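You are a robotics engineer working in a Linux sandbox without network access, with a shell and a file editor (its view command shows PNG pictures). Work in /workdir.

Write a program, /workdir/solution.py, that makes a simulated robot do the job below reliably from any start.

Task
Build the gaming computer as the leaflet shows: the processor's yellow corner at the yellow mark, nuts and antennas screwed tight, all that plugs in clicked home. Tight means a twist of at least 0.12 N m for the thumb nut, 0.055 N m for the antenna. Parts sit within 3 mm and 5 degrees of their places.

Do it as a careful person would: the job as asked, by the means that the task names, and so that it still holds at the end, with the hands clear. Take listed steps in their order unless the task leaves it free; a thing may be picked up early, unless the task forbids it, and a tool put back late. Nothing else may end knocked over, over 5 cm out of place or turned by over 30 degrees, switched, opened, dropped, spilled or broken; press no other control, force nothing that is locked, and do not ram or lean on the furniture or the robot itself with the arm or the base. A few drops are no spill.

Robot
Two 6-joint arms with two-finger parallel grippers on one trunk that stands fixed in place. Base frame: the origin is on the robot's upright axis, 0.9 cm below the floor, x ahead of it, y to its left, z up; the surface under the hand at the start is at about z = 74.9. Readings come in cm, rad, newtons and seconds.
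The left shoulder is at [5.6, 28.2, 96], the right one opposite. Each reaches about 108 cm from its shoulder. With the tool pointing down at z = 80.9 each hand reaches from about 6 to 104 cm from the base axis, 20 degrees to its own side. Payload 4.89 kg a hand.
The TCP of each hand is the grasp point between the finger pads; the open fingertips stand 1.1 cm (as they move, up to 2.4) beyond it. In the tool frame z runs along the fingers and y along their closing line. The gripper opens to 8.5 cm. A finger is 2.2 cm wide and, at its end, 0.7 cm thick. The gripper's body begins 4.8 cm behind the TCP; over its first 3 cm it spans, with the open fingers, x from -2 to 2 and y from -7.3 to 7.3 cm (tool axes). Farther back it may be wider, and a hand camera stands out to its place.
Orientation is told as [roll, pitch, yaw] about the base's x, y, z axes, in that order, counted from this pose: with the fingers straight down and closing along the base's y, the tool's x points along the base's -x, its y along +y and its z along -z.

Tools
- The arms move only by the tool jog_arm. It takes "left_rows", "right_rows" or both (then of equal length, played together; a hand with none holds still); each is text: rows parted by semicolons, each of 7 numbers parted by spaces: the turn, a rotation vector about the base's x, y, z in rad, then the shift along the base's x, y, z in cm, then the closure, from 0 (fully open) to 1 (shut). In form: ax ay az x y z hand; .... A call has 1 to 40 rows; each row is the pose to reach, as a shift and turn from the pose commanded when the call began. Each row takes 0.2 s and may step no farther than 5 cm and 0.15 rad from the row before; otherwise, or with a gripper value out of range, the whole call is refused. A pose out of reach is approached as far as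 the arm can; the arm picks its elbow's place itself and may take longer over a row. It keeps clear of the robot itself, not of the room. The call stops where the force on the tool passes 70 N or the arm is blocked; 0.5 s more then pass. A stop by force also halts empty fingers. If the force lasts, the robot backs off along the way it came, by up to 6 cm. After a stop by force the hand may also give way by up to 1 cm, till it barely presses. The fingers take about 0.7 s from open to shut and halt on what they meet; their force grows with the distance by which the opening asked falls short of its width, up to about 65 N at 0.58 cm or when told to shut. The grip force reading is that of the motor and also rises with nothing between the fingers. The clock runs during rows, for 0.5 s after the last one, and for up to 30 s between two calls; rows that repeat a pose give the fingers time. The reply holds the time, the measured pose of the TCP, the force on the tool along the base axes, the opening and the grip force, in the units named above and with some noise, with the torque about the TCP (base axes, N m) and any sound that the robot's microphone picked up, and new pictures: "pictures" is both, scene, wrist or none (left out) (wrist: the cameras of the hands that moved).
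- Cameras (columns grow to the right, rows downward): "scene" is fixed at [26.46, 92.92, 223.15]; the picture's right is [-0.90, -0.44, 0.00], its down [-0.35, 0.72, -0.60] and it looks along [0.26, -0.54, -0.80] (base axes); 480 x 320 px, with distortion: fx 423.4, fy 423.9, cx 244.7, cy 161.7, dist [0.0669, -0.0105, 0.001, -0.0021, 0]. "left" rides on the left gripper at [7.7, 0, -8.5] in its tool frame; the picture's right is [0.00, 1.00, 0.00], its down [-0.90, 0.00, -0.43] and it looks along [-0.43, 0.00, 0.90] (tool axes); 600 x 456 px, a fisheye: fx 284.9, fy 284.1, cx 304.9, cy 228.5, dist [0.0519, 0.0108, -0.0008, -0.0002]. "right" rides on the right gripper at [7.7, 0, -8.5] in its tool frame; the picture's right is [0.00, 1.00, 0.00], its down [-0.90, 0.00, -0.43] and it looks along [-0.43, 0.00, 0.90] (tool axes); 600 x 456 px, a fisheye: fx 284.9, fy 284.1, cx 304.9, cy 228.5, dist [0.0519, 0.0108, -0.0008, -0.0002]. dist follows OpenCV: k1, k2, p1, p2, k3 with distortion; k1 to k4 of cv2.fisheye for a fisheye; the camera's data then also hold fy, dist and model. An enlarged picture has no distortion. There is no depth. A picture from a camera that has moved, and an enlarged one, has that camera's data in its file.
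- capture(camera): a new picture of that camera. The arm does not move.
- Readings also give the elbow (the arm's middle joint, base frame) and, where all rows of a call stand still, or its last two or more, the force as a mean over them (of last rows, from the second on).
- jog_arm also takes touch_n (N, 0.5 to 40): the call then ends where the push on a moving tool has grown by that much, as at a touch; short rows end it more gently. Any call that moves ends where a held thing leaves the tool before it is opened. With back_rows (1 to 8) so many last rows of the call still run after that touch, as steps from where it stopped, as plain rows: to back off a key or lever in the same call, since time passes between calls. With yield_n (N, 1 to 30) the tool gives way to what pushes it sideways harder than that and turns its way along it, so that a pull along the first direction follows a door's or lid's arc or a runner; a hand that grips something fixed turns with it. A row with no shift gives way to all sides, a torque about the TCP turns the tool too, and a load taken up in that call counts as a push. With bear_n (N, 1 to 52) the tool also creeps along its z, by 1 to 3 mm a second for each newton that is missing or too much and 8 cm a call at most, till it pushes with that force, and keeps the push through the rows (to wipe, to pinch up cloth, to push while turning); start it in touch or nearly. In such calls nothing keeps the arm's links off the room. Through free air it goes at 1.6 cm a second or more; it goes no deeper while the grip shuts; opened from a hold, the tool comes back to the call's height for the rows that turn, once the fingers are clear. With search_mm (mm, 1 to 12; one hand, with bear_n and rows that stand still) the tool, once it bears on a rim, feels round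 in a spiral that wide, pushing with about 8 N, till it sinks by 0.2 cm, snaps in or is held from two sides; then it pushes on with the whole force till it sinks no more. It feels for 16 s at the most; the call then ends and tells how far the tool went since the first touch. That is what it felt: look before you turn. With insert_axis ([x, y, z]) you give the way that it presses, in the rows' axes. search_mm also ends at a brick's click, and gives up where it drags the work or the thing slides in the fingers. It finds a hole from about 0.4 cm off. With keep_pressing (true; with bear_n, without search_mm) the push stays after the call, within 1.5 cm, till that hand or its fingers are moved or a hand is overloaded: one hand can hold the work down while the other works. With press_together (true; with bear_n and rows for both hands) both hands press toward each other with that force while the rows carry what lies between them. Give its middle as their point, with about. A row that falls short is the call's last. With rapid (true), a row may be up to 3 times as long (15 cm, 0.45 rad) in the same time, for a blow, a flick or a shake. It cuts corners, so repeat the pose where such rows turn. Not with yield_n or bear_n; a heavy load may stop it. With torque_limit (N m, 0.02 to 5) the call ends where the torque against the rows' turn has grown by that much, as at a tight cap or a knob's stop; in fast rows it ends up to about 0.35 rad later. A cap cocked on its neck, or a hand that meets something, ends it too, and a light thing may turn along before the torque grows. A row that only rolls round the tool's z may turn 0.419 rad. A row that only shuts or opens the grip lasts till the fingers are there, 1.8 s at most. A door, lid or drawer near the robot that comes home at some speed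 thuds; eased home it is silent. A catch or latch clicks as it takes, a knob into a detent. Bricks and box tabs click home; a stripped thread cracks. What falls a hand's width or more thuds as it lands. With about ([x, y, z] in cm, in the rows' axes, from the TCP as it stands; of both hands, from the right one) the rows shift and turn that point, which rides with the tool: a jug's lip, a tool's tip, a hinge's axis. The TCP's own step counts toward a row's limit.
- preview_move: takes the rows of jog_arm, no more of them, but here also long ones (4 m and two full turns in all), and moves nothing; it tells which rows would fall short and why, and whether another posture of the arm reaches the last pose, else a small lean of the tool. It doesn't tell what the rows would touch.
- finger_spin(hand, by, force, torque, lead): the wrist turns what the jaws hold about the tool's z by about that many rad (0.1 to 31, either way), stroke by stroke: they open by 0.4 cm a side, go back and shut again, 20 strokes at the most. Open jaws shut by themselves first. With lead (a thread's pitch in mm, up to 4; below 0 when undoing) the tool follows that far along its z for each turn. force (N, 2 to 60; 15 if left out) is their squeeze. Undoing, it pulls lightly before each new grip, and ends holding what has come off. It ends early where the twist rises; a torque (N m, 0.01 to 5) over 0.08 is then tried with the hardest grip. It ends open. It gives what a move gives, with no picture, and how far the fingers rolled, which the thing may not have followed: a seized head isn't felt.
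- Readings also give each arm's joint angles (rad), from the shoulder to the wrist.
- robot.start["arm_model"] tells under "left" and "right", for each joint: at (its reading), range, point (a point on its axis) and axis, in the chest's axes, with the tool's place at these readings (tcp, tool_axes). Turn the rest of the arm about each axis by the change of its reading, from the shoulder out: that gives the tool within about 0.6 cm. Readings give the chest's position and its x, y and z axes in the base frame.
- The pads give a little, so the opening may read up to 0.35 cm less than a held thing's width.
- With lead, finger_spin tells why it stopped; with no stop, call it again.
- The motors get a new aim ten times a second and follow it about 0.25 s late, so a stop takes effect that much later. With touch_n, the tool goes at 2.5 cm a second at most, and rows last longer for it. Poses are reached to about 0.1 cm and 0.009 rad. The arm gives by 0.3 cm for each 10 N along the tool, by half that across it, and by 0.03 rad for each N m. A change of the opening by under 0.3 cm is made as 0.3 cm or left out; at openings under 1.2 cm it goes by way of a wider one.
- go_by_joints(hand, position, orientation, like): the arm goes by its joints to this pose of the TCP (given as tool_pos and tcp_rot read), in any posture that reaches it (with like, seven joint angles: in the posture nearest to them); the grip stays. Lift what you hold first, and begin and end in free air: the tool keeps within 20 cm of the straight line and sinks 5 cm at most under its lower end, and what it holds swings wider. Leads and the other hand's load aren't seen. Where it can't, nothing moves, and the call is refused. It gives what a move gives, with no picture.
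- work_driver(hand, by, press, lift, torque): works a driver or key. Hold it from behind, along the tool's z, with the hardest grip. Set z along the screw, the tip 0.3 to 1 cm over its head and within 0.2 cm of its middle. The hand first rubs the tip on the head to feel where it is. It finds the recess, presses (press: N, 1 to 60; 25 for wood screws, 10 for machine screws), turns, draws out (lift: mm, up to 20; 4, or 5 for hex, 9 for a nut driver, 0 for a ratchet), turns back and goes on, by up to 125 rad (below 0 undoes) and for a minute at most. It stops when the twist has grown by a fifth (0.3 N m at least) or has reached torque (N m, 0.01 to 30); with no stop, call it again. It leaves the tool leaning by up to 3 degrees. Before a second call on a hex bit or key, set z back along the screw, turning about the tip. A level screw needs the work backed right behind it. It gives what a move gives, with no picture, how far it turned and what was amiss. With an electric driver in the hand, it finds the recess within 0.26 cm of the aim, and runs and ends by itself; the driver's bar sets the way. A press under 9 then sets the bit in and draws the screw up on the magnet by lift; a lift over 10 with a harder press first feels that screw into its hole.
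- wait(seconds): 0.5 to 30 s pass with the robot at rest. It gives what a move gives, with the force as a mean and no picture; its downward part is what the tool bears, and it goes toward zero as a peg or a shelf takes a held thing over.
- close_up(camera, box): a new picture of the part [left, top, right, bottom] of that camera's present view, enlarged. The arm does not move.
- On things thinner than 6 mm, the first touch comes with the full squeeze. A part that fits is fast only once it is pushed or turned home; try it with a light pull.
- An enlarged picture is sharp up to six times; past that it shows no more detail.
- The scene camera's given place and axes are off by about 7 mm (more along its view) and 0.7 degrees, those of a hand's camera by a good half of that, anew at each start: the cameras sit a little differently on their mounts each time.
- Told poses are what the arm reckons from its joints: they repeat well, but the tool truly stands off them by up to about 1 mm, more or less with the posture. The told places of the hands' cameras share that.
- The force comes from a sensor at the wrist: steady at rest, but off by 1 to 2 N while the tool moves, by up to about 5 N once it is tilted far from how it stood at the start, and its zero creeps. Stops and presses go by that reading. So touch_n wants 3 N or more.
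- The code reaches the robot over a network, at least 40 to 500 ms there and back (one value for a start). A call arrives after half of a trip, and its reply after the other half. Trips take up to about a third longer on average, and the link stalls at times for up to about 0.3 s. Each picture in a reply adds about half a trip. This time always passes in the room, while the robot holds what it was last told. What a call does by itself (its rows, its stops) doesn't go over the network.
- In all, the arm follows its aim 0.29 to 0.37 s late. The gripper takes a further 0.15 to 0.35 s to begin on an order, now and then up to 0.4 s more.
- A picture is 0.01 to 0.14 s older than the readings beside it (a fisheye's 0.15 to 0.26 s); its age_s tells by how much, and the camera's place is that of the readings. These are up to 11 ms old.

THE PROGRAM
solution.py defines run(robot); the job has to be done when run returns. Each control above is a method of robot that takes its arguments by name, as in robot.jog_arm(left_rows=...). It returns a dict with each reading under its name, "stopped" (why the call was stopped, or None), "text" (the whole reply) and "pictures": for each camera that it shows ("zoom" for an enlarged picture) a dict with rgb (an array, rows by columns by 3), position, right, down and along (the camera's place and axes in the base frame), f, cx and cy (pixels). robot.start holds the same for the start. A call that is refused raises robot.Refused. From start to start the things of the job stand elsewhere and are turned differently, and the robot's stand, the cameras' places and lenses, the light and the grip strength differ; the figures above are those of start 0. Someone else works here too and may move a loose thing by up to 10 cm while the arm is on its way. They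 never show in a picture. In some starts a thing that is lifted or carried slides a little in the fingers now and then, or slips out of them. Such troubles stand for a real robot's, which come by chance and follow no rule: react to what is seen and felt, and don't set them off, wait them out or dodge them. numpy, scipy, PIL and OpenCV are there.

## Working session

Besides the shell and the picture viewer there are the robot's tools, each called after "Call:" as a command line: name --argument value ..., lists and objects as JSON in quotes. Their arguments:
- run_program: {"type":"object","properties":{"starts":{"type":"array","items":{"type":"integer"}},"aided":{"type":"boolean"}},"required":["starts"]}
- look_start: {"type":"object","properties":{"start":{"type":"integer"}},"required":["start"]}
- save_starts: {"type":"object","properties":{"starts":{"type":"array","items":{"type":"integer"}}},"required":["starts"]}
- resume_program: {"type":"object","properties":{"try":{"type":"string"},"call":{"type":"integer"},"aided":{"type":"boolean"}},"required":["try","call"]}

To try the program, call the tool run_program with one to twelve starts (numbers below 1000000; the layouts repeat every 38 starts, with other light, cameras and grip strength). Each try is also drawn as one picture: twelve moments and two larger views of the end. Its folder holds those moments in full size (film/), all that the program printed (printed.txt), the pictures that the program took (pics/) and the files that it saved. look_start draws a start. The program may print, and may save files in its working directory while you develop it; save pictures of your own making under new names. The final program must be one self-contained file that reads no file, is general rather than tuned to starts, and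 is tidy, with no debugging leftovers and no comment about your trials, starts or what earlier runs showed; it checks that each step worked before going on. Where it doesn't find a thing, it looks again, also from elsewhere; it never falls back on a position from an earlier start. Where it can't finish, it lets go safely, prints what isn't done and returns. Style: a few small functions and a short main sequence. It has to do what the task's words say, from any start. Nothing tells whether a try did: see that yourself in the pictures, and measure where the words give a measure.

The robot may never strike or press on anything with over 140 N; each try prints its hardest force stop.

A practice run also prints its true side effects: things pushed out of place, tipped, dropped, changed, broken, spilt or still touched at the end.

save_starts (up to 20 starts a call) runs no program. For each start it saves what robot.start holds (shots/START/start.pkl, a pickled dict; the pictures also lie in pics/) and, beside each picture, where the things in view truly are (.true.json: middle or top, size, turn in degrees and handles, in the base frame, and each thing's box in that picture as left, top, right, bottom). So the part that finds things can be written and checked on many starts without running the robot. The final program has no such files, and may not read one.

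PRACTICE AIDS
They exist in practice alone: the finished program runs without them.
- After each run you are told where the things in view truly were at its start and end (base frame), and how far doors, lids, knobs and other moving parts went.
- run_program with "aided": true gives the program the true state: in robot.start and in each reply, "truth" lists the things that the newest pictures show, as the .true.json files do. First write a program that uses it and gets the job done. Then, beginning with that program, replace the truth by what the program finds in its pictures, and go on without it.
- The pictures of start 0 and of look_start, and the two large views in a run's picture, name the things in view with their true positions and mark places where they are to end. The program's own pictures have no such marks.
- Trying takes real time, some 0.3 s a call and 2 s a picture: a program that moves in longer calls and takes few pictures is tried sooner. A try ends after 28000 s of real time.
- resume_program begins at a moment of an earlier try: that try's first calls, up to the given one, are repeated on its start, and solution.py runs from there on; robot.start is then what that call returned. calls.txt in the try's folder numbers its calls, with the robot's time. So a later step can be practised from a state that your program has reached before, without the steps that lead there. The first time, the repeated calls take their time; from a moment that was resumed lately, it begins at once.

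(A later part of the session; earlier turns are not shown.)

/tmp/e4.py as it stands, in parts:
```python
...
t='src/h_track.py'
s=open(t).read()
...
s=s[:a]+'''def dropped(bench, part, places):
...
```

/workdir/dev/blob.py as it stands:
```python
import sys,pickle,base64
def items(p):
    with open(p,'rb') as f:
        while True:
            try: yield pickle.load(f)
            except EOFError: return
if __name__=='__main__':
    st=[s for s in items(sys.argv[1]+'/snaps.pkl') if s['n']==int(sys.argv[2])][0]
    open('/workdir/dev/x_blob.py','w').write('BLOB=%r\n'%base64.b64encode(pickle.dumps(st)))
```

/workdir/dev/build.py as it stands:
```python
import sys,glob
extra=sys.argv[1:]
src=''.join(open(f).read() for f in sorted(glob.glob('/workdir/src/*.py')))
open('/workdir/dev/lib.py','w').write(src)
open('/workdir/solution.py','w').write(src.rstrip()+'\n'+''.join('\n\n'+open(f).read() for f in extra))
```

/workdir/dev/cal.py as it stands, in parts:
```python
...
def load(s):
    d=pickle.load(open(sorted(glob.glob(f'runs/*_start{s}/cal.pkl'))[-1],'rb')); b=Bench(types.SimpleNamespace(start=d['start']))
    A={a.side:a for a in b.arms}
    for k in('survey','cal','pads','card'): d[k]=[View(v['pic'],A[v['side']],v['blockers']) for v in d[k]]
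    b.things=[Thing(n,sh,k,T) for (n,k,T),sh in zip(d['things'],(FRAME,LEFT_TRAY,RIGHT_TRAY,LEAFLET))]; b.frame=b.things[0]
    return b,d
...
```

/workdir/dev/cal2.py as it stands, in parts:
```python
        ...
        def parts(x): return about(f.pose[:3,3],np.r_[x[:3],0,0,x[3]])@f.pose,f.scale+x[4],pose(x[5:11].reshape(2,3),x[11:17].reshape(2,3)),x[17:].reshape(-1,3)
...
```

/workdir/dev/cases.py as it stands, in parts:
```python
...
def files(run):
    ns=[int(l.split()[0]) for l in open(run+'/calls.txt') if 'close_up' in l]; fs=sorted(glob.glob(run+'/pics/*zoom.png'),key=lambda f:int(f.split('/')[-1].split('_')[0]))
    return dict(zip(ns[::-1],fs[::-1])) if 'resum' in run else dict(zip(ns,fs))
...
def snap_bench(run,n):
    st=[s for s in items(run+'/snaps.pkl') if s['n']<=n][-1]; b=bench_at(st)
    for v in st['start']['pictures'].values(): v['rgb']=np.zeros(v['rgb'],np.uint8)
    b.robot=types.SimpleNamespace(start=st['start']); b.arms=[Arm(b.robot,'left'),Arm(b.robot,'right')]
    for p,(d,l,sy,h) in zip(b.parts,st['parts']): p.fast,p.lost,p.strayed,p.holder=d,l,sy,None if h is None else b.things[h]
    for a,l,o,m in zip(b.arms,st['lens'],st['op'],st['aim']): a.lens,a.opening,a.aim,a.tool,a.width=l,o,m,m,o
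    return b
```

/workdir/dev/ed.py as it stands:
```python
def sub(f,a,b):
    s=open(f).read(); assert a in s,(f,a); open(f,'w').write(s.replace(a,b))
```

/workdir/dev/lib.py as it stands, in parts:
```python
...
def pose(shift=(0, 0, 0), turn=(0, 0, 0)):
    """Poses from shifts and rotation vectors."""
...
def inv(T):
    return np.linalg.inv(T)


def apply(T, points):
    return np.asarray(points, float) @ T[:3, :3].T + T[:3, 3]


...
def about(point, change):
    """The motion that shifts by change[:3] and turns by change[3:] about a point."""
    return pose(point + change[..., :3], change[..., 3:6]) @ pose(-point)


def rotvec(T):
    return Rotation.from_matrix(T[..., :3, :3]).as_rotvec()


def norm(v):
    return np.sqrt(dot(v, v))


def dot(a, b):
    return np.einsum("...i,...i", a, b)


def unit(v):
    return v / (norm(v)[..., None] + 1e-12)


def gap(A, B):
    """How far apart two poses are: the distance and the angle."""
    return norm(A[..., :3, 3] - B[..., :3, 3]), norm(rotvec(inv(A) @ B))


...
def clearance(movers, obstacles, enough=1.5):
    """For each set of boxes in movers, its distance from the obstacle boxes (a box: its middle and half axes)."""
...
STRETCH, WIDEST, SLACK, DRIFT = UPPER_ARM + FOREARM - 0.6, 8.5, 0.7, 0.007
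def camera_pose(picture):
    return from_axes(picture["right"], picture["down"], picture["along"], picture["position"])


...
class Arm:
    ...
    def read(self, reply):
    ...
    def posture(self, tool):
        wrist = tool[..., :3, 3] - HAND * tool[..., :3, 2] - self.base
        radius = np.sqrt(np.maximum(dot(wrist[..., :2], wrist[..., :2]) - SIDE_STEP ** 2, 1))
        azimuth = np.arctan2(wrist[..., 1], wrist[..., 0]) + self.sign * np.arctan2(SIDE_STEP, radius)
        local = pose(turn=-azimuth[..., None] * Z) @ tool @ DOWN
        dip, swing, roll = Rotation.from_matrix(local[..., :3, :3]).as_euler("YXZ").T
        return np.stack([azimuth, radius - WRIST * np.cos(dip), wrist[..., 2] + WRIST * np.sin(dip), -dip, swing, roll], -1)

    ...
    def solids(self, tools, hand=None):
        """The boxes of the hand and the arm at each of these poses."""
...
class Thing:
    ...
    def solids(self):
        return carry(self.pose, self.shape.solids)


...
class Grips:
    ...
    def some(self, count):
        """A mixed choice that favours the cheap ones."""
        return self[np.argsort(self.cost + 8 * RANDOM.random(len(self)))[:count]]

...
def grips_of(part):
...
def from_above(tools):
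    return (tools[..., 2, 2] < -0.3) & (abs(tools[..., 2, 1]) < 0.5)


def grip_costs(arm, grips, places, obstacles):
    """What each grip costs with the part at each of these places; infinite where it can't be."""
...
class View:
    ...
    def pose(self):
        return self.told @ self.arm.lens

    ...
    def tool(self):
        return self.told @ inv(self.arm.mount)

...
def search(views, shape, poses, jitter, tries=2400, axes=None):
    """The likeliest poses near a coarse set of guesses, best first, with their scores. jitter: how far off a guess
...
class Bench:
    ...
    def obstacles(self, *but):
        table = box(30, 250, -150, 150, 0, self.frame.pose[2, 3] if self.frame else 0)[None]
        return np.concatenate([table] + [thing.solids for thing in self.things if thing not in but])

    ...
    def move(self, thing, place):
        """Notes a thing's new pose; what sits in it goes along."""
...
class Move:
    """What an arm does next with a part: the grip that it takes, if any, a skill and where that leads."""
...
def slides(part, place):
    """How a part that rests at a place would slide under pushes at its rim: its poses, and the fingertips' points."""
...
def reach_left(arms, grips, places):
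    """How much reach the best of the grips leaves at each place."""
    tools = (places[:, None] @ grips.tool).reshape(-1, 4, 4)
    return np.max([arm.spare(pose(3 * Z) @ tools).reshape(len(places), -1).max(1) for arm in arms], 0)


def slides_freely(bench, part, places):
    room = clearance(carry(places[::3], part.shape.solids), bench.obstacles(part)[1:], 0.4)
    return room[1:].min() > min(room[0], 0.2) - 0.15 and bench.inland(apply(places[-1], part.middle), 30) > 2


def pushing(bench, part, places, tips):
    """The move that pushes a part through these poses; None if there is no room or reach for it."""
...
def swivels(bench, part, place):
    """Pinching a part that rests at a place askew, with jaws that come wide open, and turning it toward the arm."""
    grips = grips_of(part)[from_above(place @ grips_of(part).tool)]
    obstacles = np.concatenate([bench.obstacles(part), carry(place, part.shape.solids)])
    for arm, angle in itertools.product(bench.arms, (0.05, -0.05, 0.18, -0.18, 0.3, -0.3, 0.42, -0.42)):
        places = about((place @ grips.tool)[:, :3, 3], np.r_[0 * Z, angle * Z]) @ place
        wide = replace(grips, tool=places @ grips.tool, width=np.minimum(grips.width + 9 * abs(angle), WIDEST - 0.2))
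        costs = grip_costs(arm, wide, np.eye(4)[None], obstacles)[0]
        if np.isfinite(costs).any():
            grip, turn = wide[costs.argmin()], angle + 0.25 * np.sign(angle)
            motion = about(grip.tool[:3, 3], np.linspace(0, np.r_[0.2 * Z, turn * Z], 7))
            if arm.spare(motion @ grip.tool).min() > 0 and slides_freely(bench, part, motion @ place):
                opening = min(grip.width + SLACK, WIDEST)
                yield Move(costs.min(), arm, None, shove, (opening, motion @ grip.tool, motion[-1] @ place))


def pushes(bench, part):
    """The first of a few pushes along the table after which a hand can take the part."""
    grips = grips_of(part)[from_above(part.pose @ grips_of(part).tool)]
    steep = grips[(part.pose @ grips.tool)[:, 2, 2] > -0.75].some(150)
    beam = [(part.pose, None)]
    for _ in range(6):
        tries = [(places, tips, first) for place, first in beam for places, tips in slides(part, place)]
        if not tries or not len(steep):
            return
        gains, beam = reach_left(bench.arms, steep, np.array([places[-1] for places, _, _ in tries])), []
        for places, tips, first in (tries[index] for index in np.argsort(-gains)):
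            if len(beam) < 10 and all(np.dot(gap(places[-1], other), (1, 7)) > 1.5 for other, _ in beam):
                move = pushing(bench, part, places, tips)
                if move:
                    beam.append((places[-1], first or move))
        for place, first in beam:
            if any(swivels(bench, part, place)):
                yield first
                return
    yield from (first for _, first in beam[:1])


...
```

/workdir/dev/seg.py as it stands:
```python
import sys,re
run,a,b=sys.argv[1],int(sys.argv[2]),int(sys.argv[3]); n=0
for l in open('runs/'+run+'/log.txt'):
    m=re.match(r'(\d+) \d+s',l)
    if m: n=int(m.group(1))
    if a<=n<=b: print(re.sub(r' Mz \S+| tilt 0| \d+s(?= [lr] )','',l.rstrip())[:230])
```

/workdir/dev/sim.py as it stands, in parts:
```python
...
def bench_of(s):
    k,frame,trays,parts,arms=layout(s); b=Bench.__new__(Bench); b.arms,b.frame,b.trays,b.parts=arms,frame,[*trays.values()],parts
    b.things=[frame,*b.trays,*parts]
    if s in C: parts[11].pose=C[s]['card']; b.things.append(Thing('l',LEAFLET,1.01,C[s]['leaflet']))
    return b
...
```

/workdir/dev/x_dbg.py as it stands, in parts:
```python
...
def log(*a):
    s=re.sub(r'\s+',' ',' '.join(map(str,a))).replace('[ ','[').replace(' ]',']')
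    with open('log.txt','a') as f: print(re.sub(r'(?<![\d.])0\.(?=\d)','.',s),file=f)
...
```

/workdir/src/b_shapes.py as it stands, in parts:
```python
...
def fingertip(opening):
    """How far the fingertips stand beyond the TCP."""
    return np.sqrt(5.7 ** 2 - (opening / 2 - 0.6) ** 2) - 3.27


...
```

View /workdir/dev/m.png

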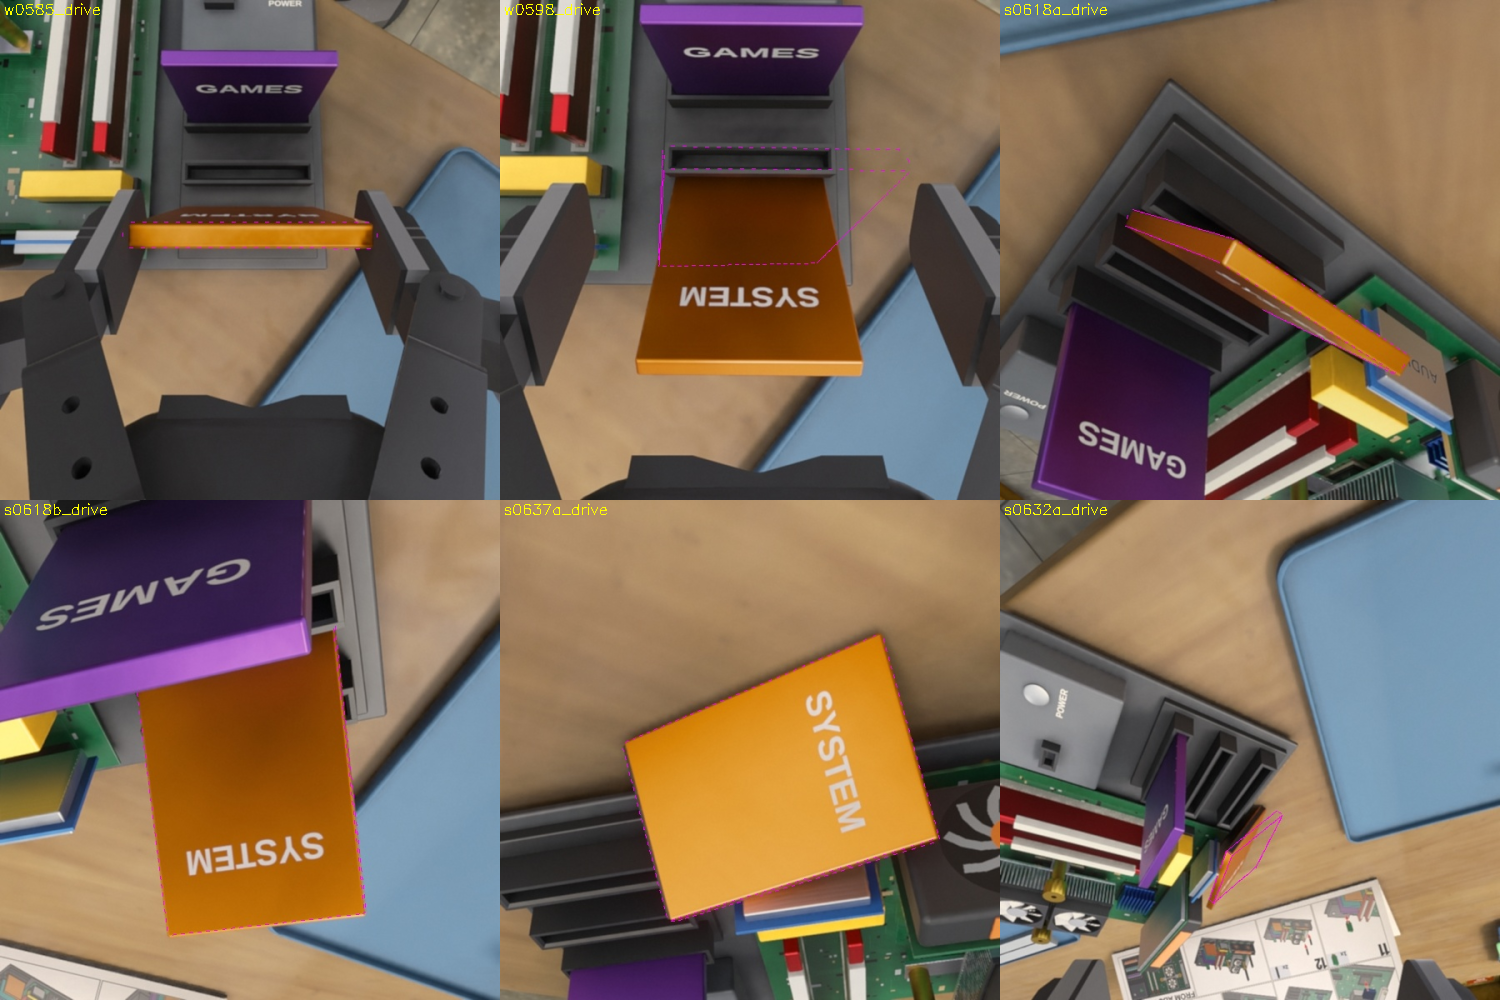

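```bash
cd /workdir && python dev/seg.py 022_start7 350 376 | cut -c1-200; for s in 11 14 17; do python dev/seg.py 022_start$s 29 33 | grep -E '^[0-9]' | cut -c1-160; done; python dev/seg.py 022_start14 118 121 | cut -c1-160; grep -h -B1 'slipped out' runs/02[12]*/log.txt | grep TROUBLE | cut -d' ' -f2-4 | tr '\n' ';'
```

```text
350 l 2 [77.83 -6.82 78.32] F [-.3 -1.6 .2] w .72 47.5
351 l 7 [77.84 -6.83 81.33] F [-.3 -1.2 -1.] w .72 48.0
352 l 27 [70.43 20.85 89.74] F [-1.2 -1.3 -.5] w .72 47.9
watch frame .42/.81 [-0. -.03 .02] [0. 0. -0.] TRUE [-.03 .01 -.37]
in_grip .48/.68 [.01 0. -0.] [.4 -.4 .1] TRUE [-.02 -.04 -.04]
355 r 21 [77.62 5.47 90.39] F [-1.8 3.9 .6] w 8.53 .1
357 r 21 [42.04 -51.95 111.95] F [0. 0. .1] w 8.53 .1
aside .42/.94 .41/.93 [0. 0. 0.] [0. 0. -0.] TRUE [-.11 -.04 -.04]
in_grip .44/.63 [.01 .01 -.01] [.2 -.2 .1] TRUE [-.12 -.04 -.03]
358 l 4 [70.38 20.83 81.79] F [-.4 -1.5 -.4] w .72 47.6
watch frame .48/.74 [-.01 .03 -.01] [0. 0. 0.] TRUE [-.02 -.02 -.36]
in_grip .22/.37 [.01 .02 -.01] [0. -.1 .1] TRUE [-.07 -.02 -.57]
TROUBLE 360 second memory stick it has slid in the fingers
plan left mount .1 z [0. 0. -1.] w .66
361 l 4 [70.35 20.85 89.75] F [-.6 -1.1 -1.] w .72 47.7
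watch frame .42/.82 [-.02 -.01 .02] [0. 0. -0.] TRUE [-0. -.01 -.38]
in_grip .35/.53 [.02 .02 -.05] [-.3 .3 .1] TRUE [-.04 -.04 -.59]
364 r 24 [74.54 4.77 91.82] F [-1.8 3.1 .8] w 8.53 .0
366 r 24 [42.01 -51.96 111.97] F [.4 .4 .4] w 8.53 .1
aside .11/.24 .51/1.03 [-.02 -.02 -.63] [.1 .3 0.] TRUE [-.01 -.01 -.01]
in_grip .46/.68 [.01 .01 .01] [-0. -0. 0.] TRUE [-.02 -.02 -.03]
TROUBLE 366 second memory stick it has slid in the fingers
plan left mount .1 z [-0. 0. -1.] w .66
367 l 3 [70.36 20.83 90.39] F [-.6 -1.1 -1.1] w .72 47.9
watch frame .42/.82 [.04 -0. .01] [0. 0. 0.] TRUE [-.05 -.01 -.39]
in_grip .43/.65 [.03 .04 .04] [-0. -0. 0.] TRUE [-.06 -.03 -0.]
aside [0. 0. 0.] [0. -0. 0.] TRUE [-.03 0. .03]
TROUBLE 369 second memory stick the right arm has no free way
plan left mount .1 z [-0. 0. -1.] w .66
370 l 3 [70.36 20.83 90.39] F [-.3 -1.2 -1.] w .72 47.8
watch frame .42/.81 [0. 0. .01] [0. 0. -0.] TRUE [-.05 -.01 -.4]
in_grip .43/.65 [.03 .04 .04] [-0. -0. 0.] TRUE [-.06 -.03 -0.]
373 r 35 [52.11 -2.24 93.68] F [-.7 -1.5 2.6] w 8.53 .0
374 r 8 [55.08 -13.06 100.48] F [-.4 -1.4 1.5] w 8.53 .0
aside [0. 0. 0.] [0. -0. 0.] TRUE [-.03 0. .03]
TROUBLE 374 second memory stick the right arm was stopped on its way: it fell short
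plan left mount .1 z [-0. 0. -1.] w .66
375 r 16 [41.99 -51.98 112.02] F [.4 .6 .2] w 8.53 .1
376 l 3 [70.36 20.83 90.39] F [-1.3 -1.2 -1.1] w .72 47.6
watch frame .42/.82 [-0. -0. 0.] [0. 0. 0.] TRUE [-.04 -.01 -.4]
in_grip .44/.64 [.03 .03 .04] [-0. -0. -0.] TRUE [-.06 -.03 -0.]
29 l 2 [66.99 40.71 77.8] F [.1 -.5 .1] w 3.52 .0
30 l 10 touch_n=4 [67.02 40.73 77.09] F [.3 .1 2.8] w 3.52 .0
31 l 2 [67.02 40.7 77.17] F [-.8 .6 4.5] w 2.88 20.6
32 l 7 [66.94 40.71 79.95] F [.1 -.1 -1.] w 2.88 19.9
33 l 19 [69.29 34.62 84.37] F [.2 .2 -.3] w 2.28 .1 row 5 (left hand): the held thing left the tool
29 l 2 [63.15 61.21 77.76] F [0. -.2 .1] w 3.45 .2
30 l 10 touch_n=4 [63.18 61.21 77.] F [.8 -.8 2.7] w 3.47 .3
31 l 2 [63.15 61.21 77.11] F [-.7 -1.2 5.2] w 2.76 17.4
32 l 7 [63.1 61.16 79.97] F [-.3 -.9 -.4] w 2.76 17.2
33 l 17 [67.83 51.09 85.7] F [.2 .2 .1] w 2.23 .1 row 7 (left hand): the held thing left the tool
29 l 2 [64.33 39.69 77.61] F [0. .4 .1] w 3.45 .1
30 l 10 touch_n=4 [64.43 39.81 76.9] F [.4 -.4 2.5] w 3.45 .8
31 l 2 [64.4 39.77 77.] F [-.5 1.1 4.7] w 2.85 29.1
32 l 7 [64.34 39.74 79.2] F [.1 -1.1 -.3] w 2.52 .2 row 5 (left hand): the held thing left the tool
33 l 29 [58.98 52.85 98.26] F [-.5 0. -.5] w 2.52 .2
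118 l 2 [63.21 54.47 77.02] F [.7 .4 .4] w 3.45 .1
119 l 10 touch_n=4 [63.19 54.49 76.28] F [.5 .6 2.3] w 3.47 .0
120 l 2 [63.22 54.46 76.39] F [-.6 -1. 6.] w 2.76 18.0
miss [.06 -.01 .17]
121 l 7 [63.18 54.45 78.69] F [.5 .1 -.1] w 2.44 .1 row 6 (left hand): the held thing left the tool
TROUBLE 121 processor it slipped out of the fingers
snap 121
33 processor it;79 processor it;33 processor it;203 second thumb;33 processor it;121 processor it;32 processor it;627 orange drive;
```

```bash
cd /workdir && for r in runs/022*; do awk -v r=${r#runs/} '/===== cooler/{exit} /===== proc/{p=1} p&&/touch_n=4/{c=3} p&&c>0&&/^[0-9]/{c--; if(c<2) {for(i=1;i<=NF;i++) if($i=="w") s=s" "$(i+1)"/"$(i+2)}} p&&/^in_grip/&&!d{d=1; s=s" "$0} /^adjust/{for(i=1;i<=NF;i++) if($i=="k") k=$(i+1)} END{print r,k*2.92,s}' $r/log.txt | cut -c1-200; done; python - <<'EOF'
import re,glob,numpy as np
# all noticeable slides
for r in sorted(glob.glob('/workdir/runs/02[12]*')):
    n=0; out=[]; 
    for l in open(r+'/log.txt'):
        if l.startswith('====='): n+=1
        m=re.match(r'(in_grip|aside) .*?\[(.*?)\] \[(.*?)\]',l)
        if m:
            a,b=(np.array(m.group(i).split(),float) for i in (2,3))
            if np.linalg.norm(a)>.2: out.append('%d:%.1f/%.0f'%(n,np.linalg.norm(a),np.linalg.norm(b)))
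        if 'left the tool' in l: out.append('%d:OUT'%n)
    if out: print(r[14:],*out)
EOF
```

```text
022_start10 2.98862  3.07/27.0 3.07/26.2 in_grip .61/1.11 [.01 .01 .11] [-2.3 -.8 -0.] TRUE [-.03 .07 -.06] tilt 0
022_start11 2.79356  2.88/20.6 2.88/19.9 2.88/20.0 2.88/19.6 in_grip .60/1.09 [.09 .02 -0.] [.1 -.7 0.] TRUE [.01 -.01 .13] tilt 1
022_start14 2.70421  2.76/17.4 2.76/17.2 .0/26.8 .0/27.8 .0/29.5 .0/29.9 .0/19.5 .0/19.8 2.76/18.0 2.44/.1 2.81/17.3 2.81/18.9 in_grip .66/1.15 [.03 .01 .03] [.1 -1.1 -0.] TRUE [-.02 -.01 -.01] tilt 0
022_start15 2.75327  2.86/16.1 2.86/16.1 in_grip .60/1.12 [.01 0. -.01] [.1 -.1 -.1] TRUE [-.03 .06 0.] tilt 0
022_start17 2.73633  2.85/29.1 2.52/.2 2.85/44.5 2.85/25.6 in_grip .51/.94 [-0. 0. 0.] [.1 -.1 -.1] TRUE [-.04 -.07 .04] tilt 1
022_start2 2.68728  2.77/20.0 2.77/20.7 in_grip .64/1.08 [-0. -.02 -.01] [.5 -.4 0.] TRUE [-.02 .01 .02] tilt 0
022_start20 2.75181  2.84/19.5 2.84/19.0 in_grip .66/1.17 [-.04 -.01 .04] [.7 -2.2 .1] TRUE [-.12 -.06 .02] tilt 0
022_start22 2.79736  2.88/26.6 2.88/26.2 in_grip .58/1.12 [-.01 -.02 -.01] [-1.2 -.3 .1] TRUE [-.04 .02 .03] tilt 0
022_start4 2.77371  2.83/23.5 2.83/23.4 in_grip .66/1.15 [-.03 -.02 .03] [-.1 -.7 -0.] TRUE [-.01 .02 -.07] tilt 0
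022_start5 2.89693  3.0/18.9 3.0/19.0 in_grip .55/.98 [.01 .01 .01] [0. -.4 0.] TRUE [-.01 .06 -.02] tilt 0
022_start6 2.73254  2.85/21.2 2.85/21.3 in_grip .63/1.07 [.04 .01 .02] [-0. -0. -0.] TRUE [.11 .02 .06] tilt 0
022_start7 2.91299  2.99/18.3 2.99/18.8 in_grip .57/1.04 [-.02 .02 -.02] [.3 .2 -0.] TRUE [.04 -.04 -.06] tilt 0
021_start11 2:0.3/0 11:0.3/1 13:0.3/1
021_start15 12:OUT 12:OUT 12:OUT 12:OUT 12:0.9/2 12:0.3/3
021_start16 1:OUT 1:OUT 15:0.4/0
021_start19 7:0.3/0 11:0.5/0 12:OUT 12:0.9/7
021_start3 12:0.8/7 12:0.8/7 14:0.3/1
021_start4 5:0.4/0
021_start7 8:0.5/1 12:OUT 12:OUT 12:OUT 12:OUT 15:0.6/0
021_start8 7:0.3/1 12:0.2/2 13:0.3/0
022_start11 1:OUT 4:OUT 5:0.5/1 12:0.4/3 13:0.3/1
022_start14 1:OUT 1:OUT 1:OUT
022_start17 1:OUT 12:OUT
022_start4 11:1.1/0
022_start6 7:0.3/1 9:0.2/2
022_start7 9:0.6/0 11:0.2/1 11:0.5/0 14:OUT
```

```bash
cd /workdir && cat > dev/pushes.py <<'EOF'
from cases import *
import re
np.set_printoptions(precision=1)
for run in sys.argv[1:]:
    L=open(run+'/log.txt').read().split('\n'); S=list(items(run+'/snaps.pkl')); sn=0
    for i,l in enumerate(L):
        if l.startswith('====='): name=l
        if l.startswith('snap'): sn=int(l.split()[1])
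        if re.match(r'plan \w+ shove',l) and 'graphics' in name:
            k=[j for j,s in enumerate(S) if s['n']==sn][-1]
            if k+2>=len(S): continue
            A,B,C=[S[k+j]['poses'][4+11] for j in range(3)]; b=snap_bench(run,sn); p=b.parts[11]; a=b.arms[1]
            J=[x for x in L[i:i+14] if 'touch_n' in x]; P=[np.array(re.search(r'\[(.*?)\]',x).group(1).split(),float) for x in J]
            T=camera_pose(json.load(open(files(run)[min(n for n in files(run) if n>sn)][:-3]+'json')))@inv(a.mount); c=apply(A,p.middle)
            tip=P[0]+T[:3,2]*fingertip(0); ex=unit(A[:3,0]*[1,1,0]); ex*=np.sign(ex[1]); loc=lambda v:np.array([v@np.cross(ex,Z),v@ex])
            print(run[14:],sn,re.search(r' w (\S+)',J[-1]).group(1),'from',loc(tip-c),'by',loc(P[-1]-P[0]),'z',loc(T[:3,2]),'y',loc(T[:3,1]),*['%s %s %.0f'%(w,loc(apply(M,p.middle)-c),np.degrees(rotvec(M@inv(A))[2])) for w,M in(('| pred',B),('| real',C))],'stop'*('row' in J[-1]))
EOF
python dev/pushes.py runs/022*  | sed 's/  */ /g; s/\[ /[/g'
```

```text
10 426 .0 from [-1.5 -10.3] by [-2.5 5.5] z [0.4 -0.3] y [0.6 0.8] | pred [-0.7 3.4] -13 | real [0.1 3.2] -8 
10 444 .0 from [-4.7 7.1] by [4.9 0.2] z [0.4 0.4] y [-0.7 0.7] | pred [2.2 -0.1] -12 | real [1.9 -0.1] -13 
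10 462 6.85 from [1.2 -5.9] by [0.5 -0.9] z [0.3 0.7] y [0.9 -0.4] | pred [0.1 -0. ] -0 | real [5.9 -2.6] -36 
15 466 .0 from [-4.3 7. ] by [7.7 -0.1] z [0.5 0.1] y [-0.2 1. ] | pred [3.4 -0.5] -24 | real [3.7 -0.5] -26 
17 496 .0 from [-4.1 7. ] by [3.1 0. ] z [0.6 0.2] y [-0.4 0.9] | pred [1. -0.] -7 | real [1. 0.1] -7 
17 515 .0 from [-4.3 6.6] by [2.9 -0. ] z [0.5 0.5] y [0.7 -0.7] | pred [1. -0.] -6 | real [0.8 0.2] -5 
17 533 .0 from [1. -9.] by [-1.8 4.8] z [0.4 0.3] y [0.5 -0.8] | pred [-0.8 3.4] -6 | real [-1.4 3.4] -2 
17 551 4.08 from [1.1 -5. ] by [0. -0.1] z [0.3 0.6] y [-0.9 0.4] | pred [0. -0.] -0 | real [2.2 1.4] 10 stop
17 587 .0 from [-0.9 -8.9] by [-0.8 2.5] z [0.6 0.3] y [0.4 -0.9] | pred [-0.3 1. ] -4 | real [-0.1 1.1] -3 
22 420 .0 from [-2.1 8.9] by [-0.7 -2.5] z [0.3 -0.5] y [0.8 0.6] | pred [-0.3 -1. ] 5 | real [-0.3 -0.6] 2 
22 439 .0 from [-1.8 9.3] by [-0.9 -2.6] z [0.4 -0.1] y [0.2 1. ] | pred [-0.3 -1. ] 5 | real [-0.1 -1.1] 3 
22 457 .0 from [-2. 9.2] by [-2.7 -5.7] z [0.4 -0.1] y [0.3 1. ] | pred [-0.6 -3.4] 16 | real [-1. -3.9] 11 
4 444 .0 from [-1.3 -9.2] by [-1.6 3.8] z [0.3 0.2] y [-0.4 0.9] | pred [-0.5 2.1] -8 | real [-0.6 2.4] -6 
4 463 6.24 from [1. -4.8] by [-0. -0.] z [0.2 0.8] y [1. -0.3] | pred [3.5 -0.8] -32 | real [3.8 -0.8] -31 
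6 493 .0 from [-4.8 -4.1] by [2.4 0.1] z [0.6 -0.3] y [0.5 0.9] | pred [0.9 0.3] 3 | real [0.8 0.2] 4 
6 511 .0 from [-4.8 -1.4] by [2.4 -0.5] z [0.7 -0.2] y [0.3 1. ] | pred [1. -0.3] 2 | real [1.1 -0.1] 0 
6 537 .0 from [-1.6 9.4] by [-0.3 -2.6] z [0.7 0.2] y [-0.2 1. ] | pred [0. -1.] 3 | real [0.2 -1.3] 3 
6 556 .0 from [-1.6 9.4] by [-0.3 -2.5] z [0.7 0.1] y [-0.2 1. ] | pred [0. -1.] 3 | real [0.1 -1.2] 3 
6 574 .0 from [-1.5 9.3] by [-0.4 -2.5] z [0.7 0.1] y [-0.1 1. ] | pred [0. -1.] 3 | real [0.2 -1.3] 3 
6 592 .0 from [-1.6 9.3] by [-0.3 -2.5] z [0.7 0. ] y [-0.1 1. ] | pred [0. -1.] 3 | real [0.1 -1.2] 3 
7 457 .0 from [2.3 -9.3] by [2.5 5.4] z [0.6 0.4] y [-0.6 0.8] | pred [0.7 3.4] 13 | real [-0.2 3.5] 10 
7 476 6.47 from [0.2 5.4] by [-0. 0.] z [0.3 -0.6] y [0.9 0.4] | pred [4.1 1.7] 38 | real [4.4 1.9] 37 
```

```bash
cd /workdir && python dev/seg.py 022_start17 551 561 | cut -c1-200;  python dev/seg.py 022_start10 462 472 | cut -c1-200; ls runs/022_start17 | grep -E '^w055'
```

```text
552 r 10 [108.17 -30.63 86.67] F [-1.8 1.7 .3] w 8.52 .0
watch graphics card .38/.91 .39/.91 [.01 -.04 0.] [-0. -0. -.2] TRUE [.03 .1 .02] tilt 90
554 r 4 [108.22 -30.66 79.45] F [-1.5 1.3 .3] w 8.52 .0
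555 r 9 touch_n=4 [108.17 -30.62 76.51] F [-1.5 1.2 .7] w 8.52 .1
556 r 2 [108.17 -30.65 76.76] F [-1. 1.7 5.1] w 5.97 72.0
miss [.02 -.06 .33]
557 r 6 touch_n=12 [108.19 -30.69 77.05] F [-4.5 1.8 2.9] w 4.08 6.2 row 2 (right hand): the held thing left the tool
558 r 2 [108.27 -30.75 77.22] F [-1.7 1.2 .3] w 8.52 .1
miss [.08 -.06 .17]
559 r 2 [108.28 -30.75 77.23] F [-1.8 1.4 .1] w 8.52 .0
miss [.09 -.06 .18]
560 r 4 [108.22 -30.85 80.9] F [-1.8 1.8 .1] w 8.52 .0
miss [.03 -.16 -.15]
snap 560
561 r 29 [97.17 -17.52 97.67] F [-1.7 1.3 -.8] w 8.52 .1
miss [0. -.18 -.16]
463 r 26 [106.13 -27.48 88.36] F [-3.1 .3 .9] w 8.53 .0
watch graphics card .66/1.29 [.09 -.05 0.] [-0. -0. -.1] TRUE [-.04 .15 0.] tilt 90
465 r 4 [106.23 -27.5 79.64] F [-2.9 .1 1.7] w 8.53 .0
466 r 9 touch_n=4 [106.16 -27.51 76.63] F [-3.4 -.4 1.3] w 8.53 .0
miss [-.11 .08 -.04]
467 r 2 [106.16 -27.52 76.89] F [-3.2 -.3 4.3] w 6.85 88.9
miss [-.11 .07 .22]
468 r 6 touch_n=12 [106.46 -28.48 77.53] F [-3.4 -.6 -2.4] w 6.85 88.9 {' up to 42 N': '', ' arm so far': '41 N'} the right forearm leant on something, up to 42 N hardest press of base, trunk or arm s
469 r 2 [106.27 -27.81 77.22] F [-2.8 -1.6 1.5] w 8.53 .1 {' up to 40 N': '', ' arm so far': '41 N'} the right forearm leant on something, up to 40 N hardest press of base, trunk or arm so far: 41 N
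miss [-.19 .67 -.31]
470 r 2 [106.23 -27.75 77.21] F [-2. -4.2 5.1] w 8.53 .1 {' up to 10 N': '', ' arm so far': '41 N'} the right forearm leant on something, up to 10 N hardest press of base, trunk or arm so far: 41 N
471 r 3 [106.2 -27.49 80.85] F [-3.3 -.2 .6] w 8.53 .0 {', up to 6 N': '', ' arm so far': '41 N'} the right forearm leant on something, up to 6 N hardest press of base, trunk or arm so far: 41 N
miss [-.03 .26 -.36]
snap 471
472 r 14 [94.28 -17.42 100.] F [-2.1 -.6 .4] w 8.53 .1 {' arm so far': '41 N'} hardest press of base, trunk or arm so far: 41 N
miss [-.05 .27 -.36]
w0553_card.jpg
```

```bash
cd /workdir && grep -l leant runs/*/log.txt; cat > dev/t.py <<'EOF'
from cases import *
import re
run='runs/022_start10'; b=snap_bench(run,471); a=b.arms[1]; T=pose(-3.5*Z)@a.aim
print(a.posture(T)); S=a.solids(T[None])[0]
for th in [None]+b.things:
    O=b.obstacles()[:1] if th is None else th.solids
    c=clearance(S[:,None],O,3)
    if c.min()<3: print(th and th.name,[(i,round(float(x),1)) for i,x in enumerate(c) if x<3 and i>9])
print(len(S))
EOF
python dev/t.py; grep -E '^46[78] ' runs/022_start10/calls.txt | cut -c1-500; python dev/seg.py 022_start10 400 560 | grep 'watch frame' | cut -c1-100
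```

```text
runs/019_start24/log.txt
runs/019_start9/log.txt
runs/020_start22/log.txt
runs/022_start10/log.txt
[ -0.053  74.925 -11.066   0.88    0.255  -2.939]
None [(16, 2.9), (21, 2.5)]
right tray [(12, 1.9), (16, 1.4), (17, 2.9), (20, 2.1), (21, 1.5)]
graphics card []
purple drive [(16, -3.2), (17, 0.4), (21, 2.4)]
orange drive [(15, 1.1), (16, -0.4), (17, 1.6)]
teal drive [(12, 1.9), (15, -1.2), (16, 2.5)]
flash key [(16, 0.6)]
22
467 1163.7 s jog_arm
468 1165.5 s jog_arm
watch frame .43/.69 [.01 .04 .01] [0. 0. -0.] TRUE [-.02 .04 -.35]
watch frame .40/.61 [-.03 -.01 .01] [0. 0. 0.] TRUE [0. .05 -.36]
watch frame .14/.19 .33/.45 [-.68 2.65 .07] [0. 0. -2.] TRUE [-.01 0. -.43]
watch frame .31/.38 .31/.40 [-.04 .03 .01] [0. 0. -.1] TRUE [.03 -.03 -.44]
watch frame .39/.65 [.02 -.06 -.05] [0. 0. .1] TRUE [.01 .03 -.39]
watch frame .43/.57 [-.01 -.01 -.01] [0. 0. -0.] TRUE [.02 .04 -.37]
watch frame .39/.50 .39/.52 [.03 .01 -.02] [0. 0. 0.] TRUE [-.01 .03 -.36]
```

```bash
cd /workdir && cat > dev/t.py <<'EOF'
from ed import sub
f='src/i_moves.py'
s=open(f).read()
a=s.index("            grip, turn = wide[costs.argmin()]"); b=s.index("def pushes(")
s=s[:a]+'''            grip, steps = wide[costs.argmin()], np.arange(0, abs(angle) + 0.3, 0.08)
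            motion = about(grip.tool[:3, 3], np.outer(steps, np.r_[0 * Z, np.sign(angle) * Z]))
            free = np.isfinite(grip_costs(arm, grip[None], motion, bench.obstacles(part)))
            motion = motion[:np.append(free, False).argmin()]
            if len(motion) > 3 and slides_freely(bench, part, motion @ place):
                opening, cost = min(grip.width + SLACK, WIDEST), costs.min() + 30 * angle ** 2
                yield Move(cost, arm, None, shove, (opening, motion @ grip.tool, motion[-1] @ place))


'''+s[b:]
open(f,'w').write(s)
sub('src/e_plan.py',"abs(tools[..., 2, 1]) < 0.5","abs(tools[..., 2, 1]) < 0.72")
EOF
python dev/t.py && python dev/build.py && cat > dev/t2.py <<'EOF'
from sim import *
import lib
s=int(sys.argv[1]); mode=sys.argv[2]
b=bench_of(s); p=b.parts[11]
for q in b.parts[:11]: q.pose,q.holder=q.home,b.frame
if 'd' in mode:
    for q in b.parts[12:15]: q.pose,q.holder=q.home,b.frame
if 't' in mode:
    p.holder=b.trays[1] if s==6 else None; b.move(b.trays[1],b.trays[1].pose@pose(-4*Y))
grips = grips_of(p)[from_above(p.pose @ grips_of(p).tool)]
steep = grips[(p.pose @ grips.tool)[:, 2, 2] > -0.75].some(300)
beam=[(p.pose,'')]; out=[]
def desc(P):
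    M=list(swivels(b,p,P))
    if not M: return (99,'-')
    m=min(M,key=lambda m:m.cost); T=m.goal[1][0]; loc=inv(P)@T
    return m.cost,'c%.1f/a%.2f/t%.0f/z%.1f/n%d'%(m.cost,abs(np.arcsin(loc[0,1])),np.degrees(np.arccos(-T[2,2])),T[2,3]-b.frame.pose[2,3],len(m.goal[1]))
out.append(desc(p.pose)[1])
for it in range(7):
    tries=[(pl,tp,f) for place,f in beam for pl,tp in slides(p,place)]
    if not tries: break
    gains,beam=reach_left(b.arms,steep,np.array([t[0][-1] for t in tries])),[]
    for i in np.argsort(-gains):
        places,tips,f=tries[i]
        if len(beam)<10 and all(np.dot(gap(places[-1],o),(1,7))>1.5 for o,_ in beam):
            m=pushing(b,p,places,tips)
            if m: beam.append((places[-1],gains[i]))
    if beam: out.append('%.1f:'%beam[0][1]+min(desc(P) for P,_ in beam)[1])
print(s,mode,*out)
EOF
(for m in - t d; do timeout 280 python dev/t2.py 17 $m; done > /tmp/a.txt 2>&1 & for m in - t d; do timeout 280 python dev/t2.py 6 $m; done > /tmp/b.txt 2>&1; wait; cat /tmp/a.txt /tmp/b.txt)
```

```text
17 - - -4.8:- -1.6:- -0.6:c8.5/a0.42/t45/z3.1/n7 -0.1:c8.4/a0.42/t45/z3.0/n8 -0.5:c8.2/a0.42/t45/z3.1/n7 -0.1:c8.9/a0.42/t37/z1.9/n5 -0.1:c7.2/a0.30/t45/z3.2/n6
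17 t - -1.7:c4.3/a0.18/t52/z1.7/n5 2.4:c4.0/a0.30/t37/z1.8/n6 8.6:c1.7/a0.05/t37/z2.2/n4 13.7:c1.3/a0.05/t30/z2.2/n5 14.7:c1.3/a0.05/t30/z2.2/n5 14.8:c1.3/a0.05/t30/z2.2/n5 15.6:c1.3/a0.05/t22/z2.2/n5
17 d - -3.8:c9.9/a0.42/t52/z3.1/n4 0.8:c3.4/a0.18/t45/z1.8/n6 6.8:c2.0/a0.05/t45/z2.1/n5 10.2:c1.7/a0.05/t37/z2.2/n5 10.5:c1.5/a0.05/t45/z2.1/n4 10.7:c1.5/a0.05/t45/z2.1/n5 10.9:c1.5/a0.05/t45/z2.1/n4
6 - - -6.6:- -5.5:- -5.4:- -4.8:- -4.5:- -4.4:- -4.4:-
6 t - -0.9:- 2.6:- 6.3:c3.5/a0.05/t40/z3.1/n4 10.0:c2.2/a0.05/t40/z2.9/n5 13.4:c2.1/a0.17/t40/z2.9/n6 15.1:c1.4/a0.05/t33/z3.0/n5 17.4:c1.4/a0.05/t27/z3.0/n5
6 d - -4.3:- -2.5:- -1.2:- -0.4:- 0.4:- 1.6:- 2.5:-
```

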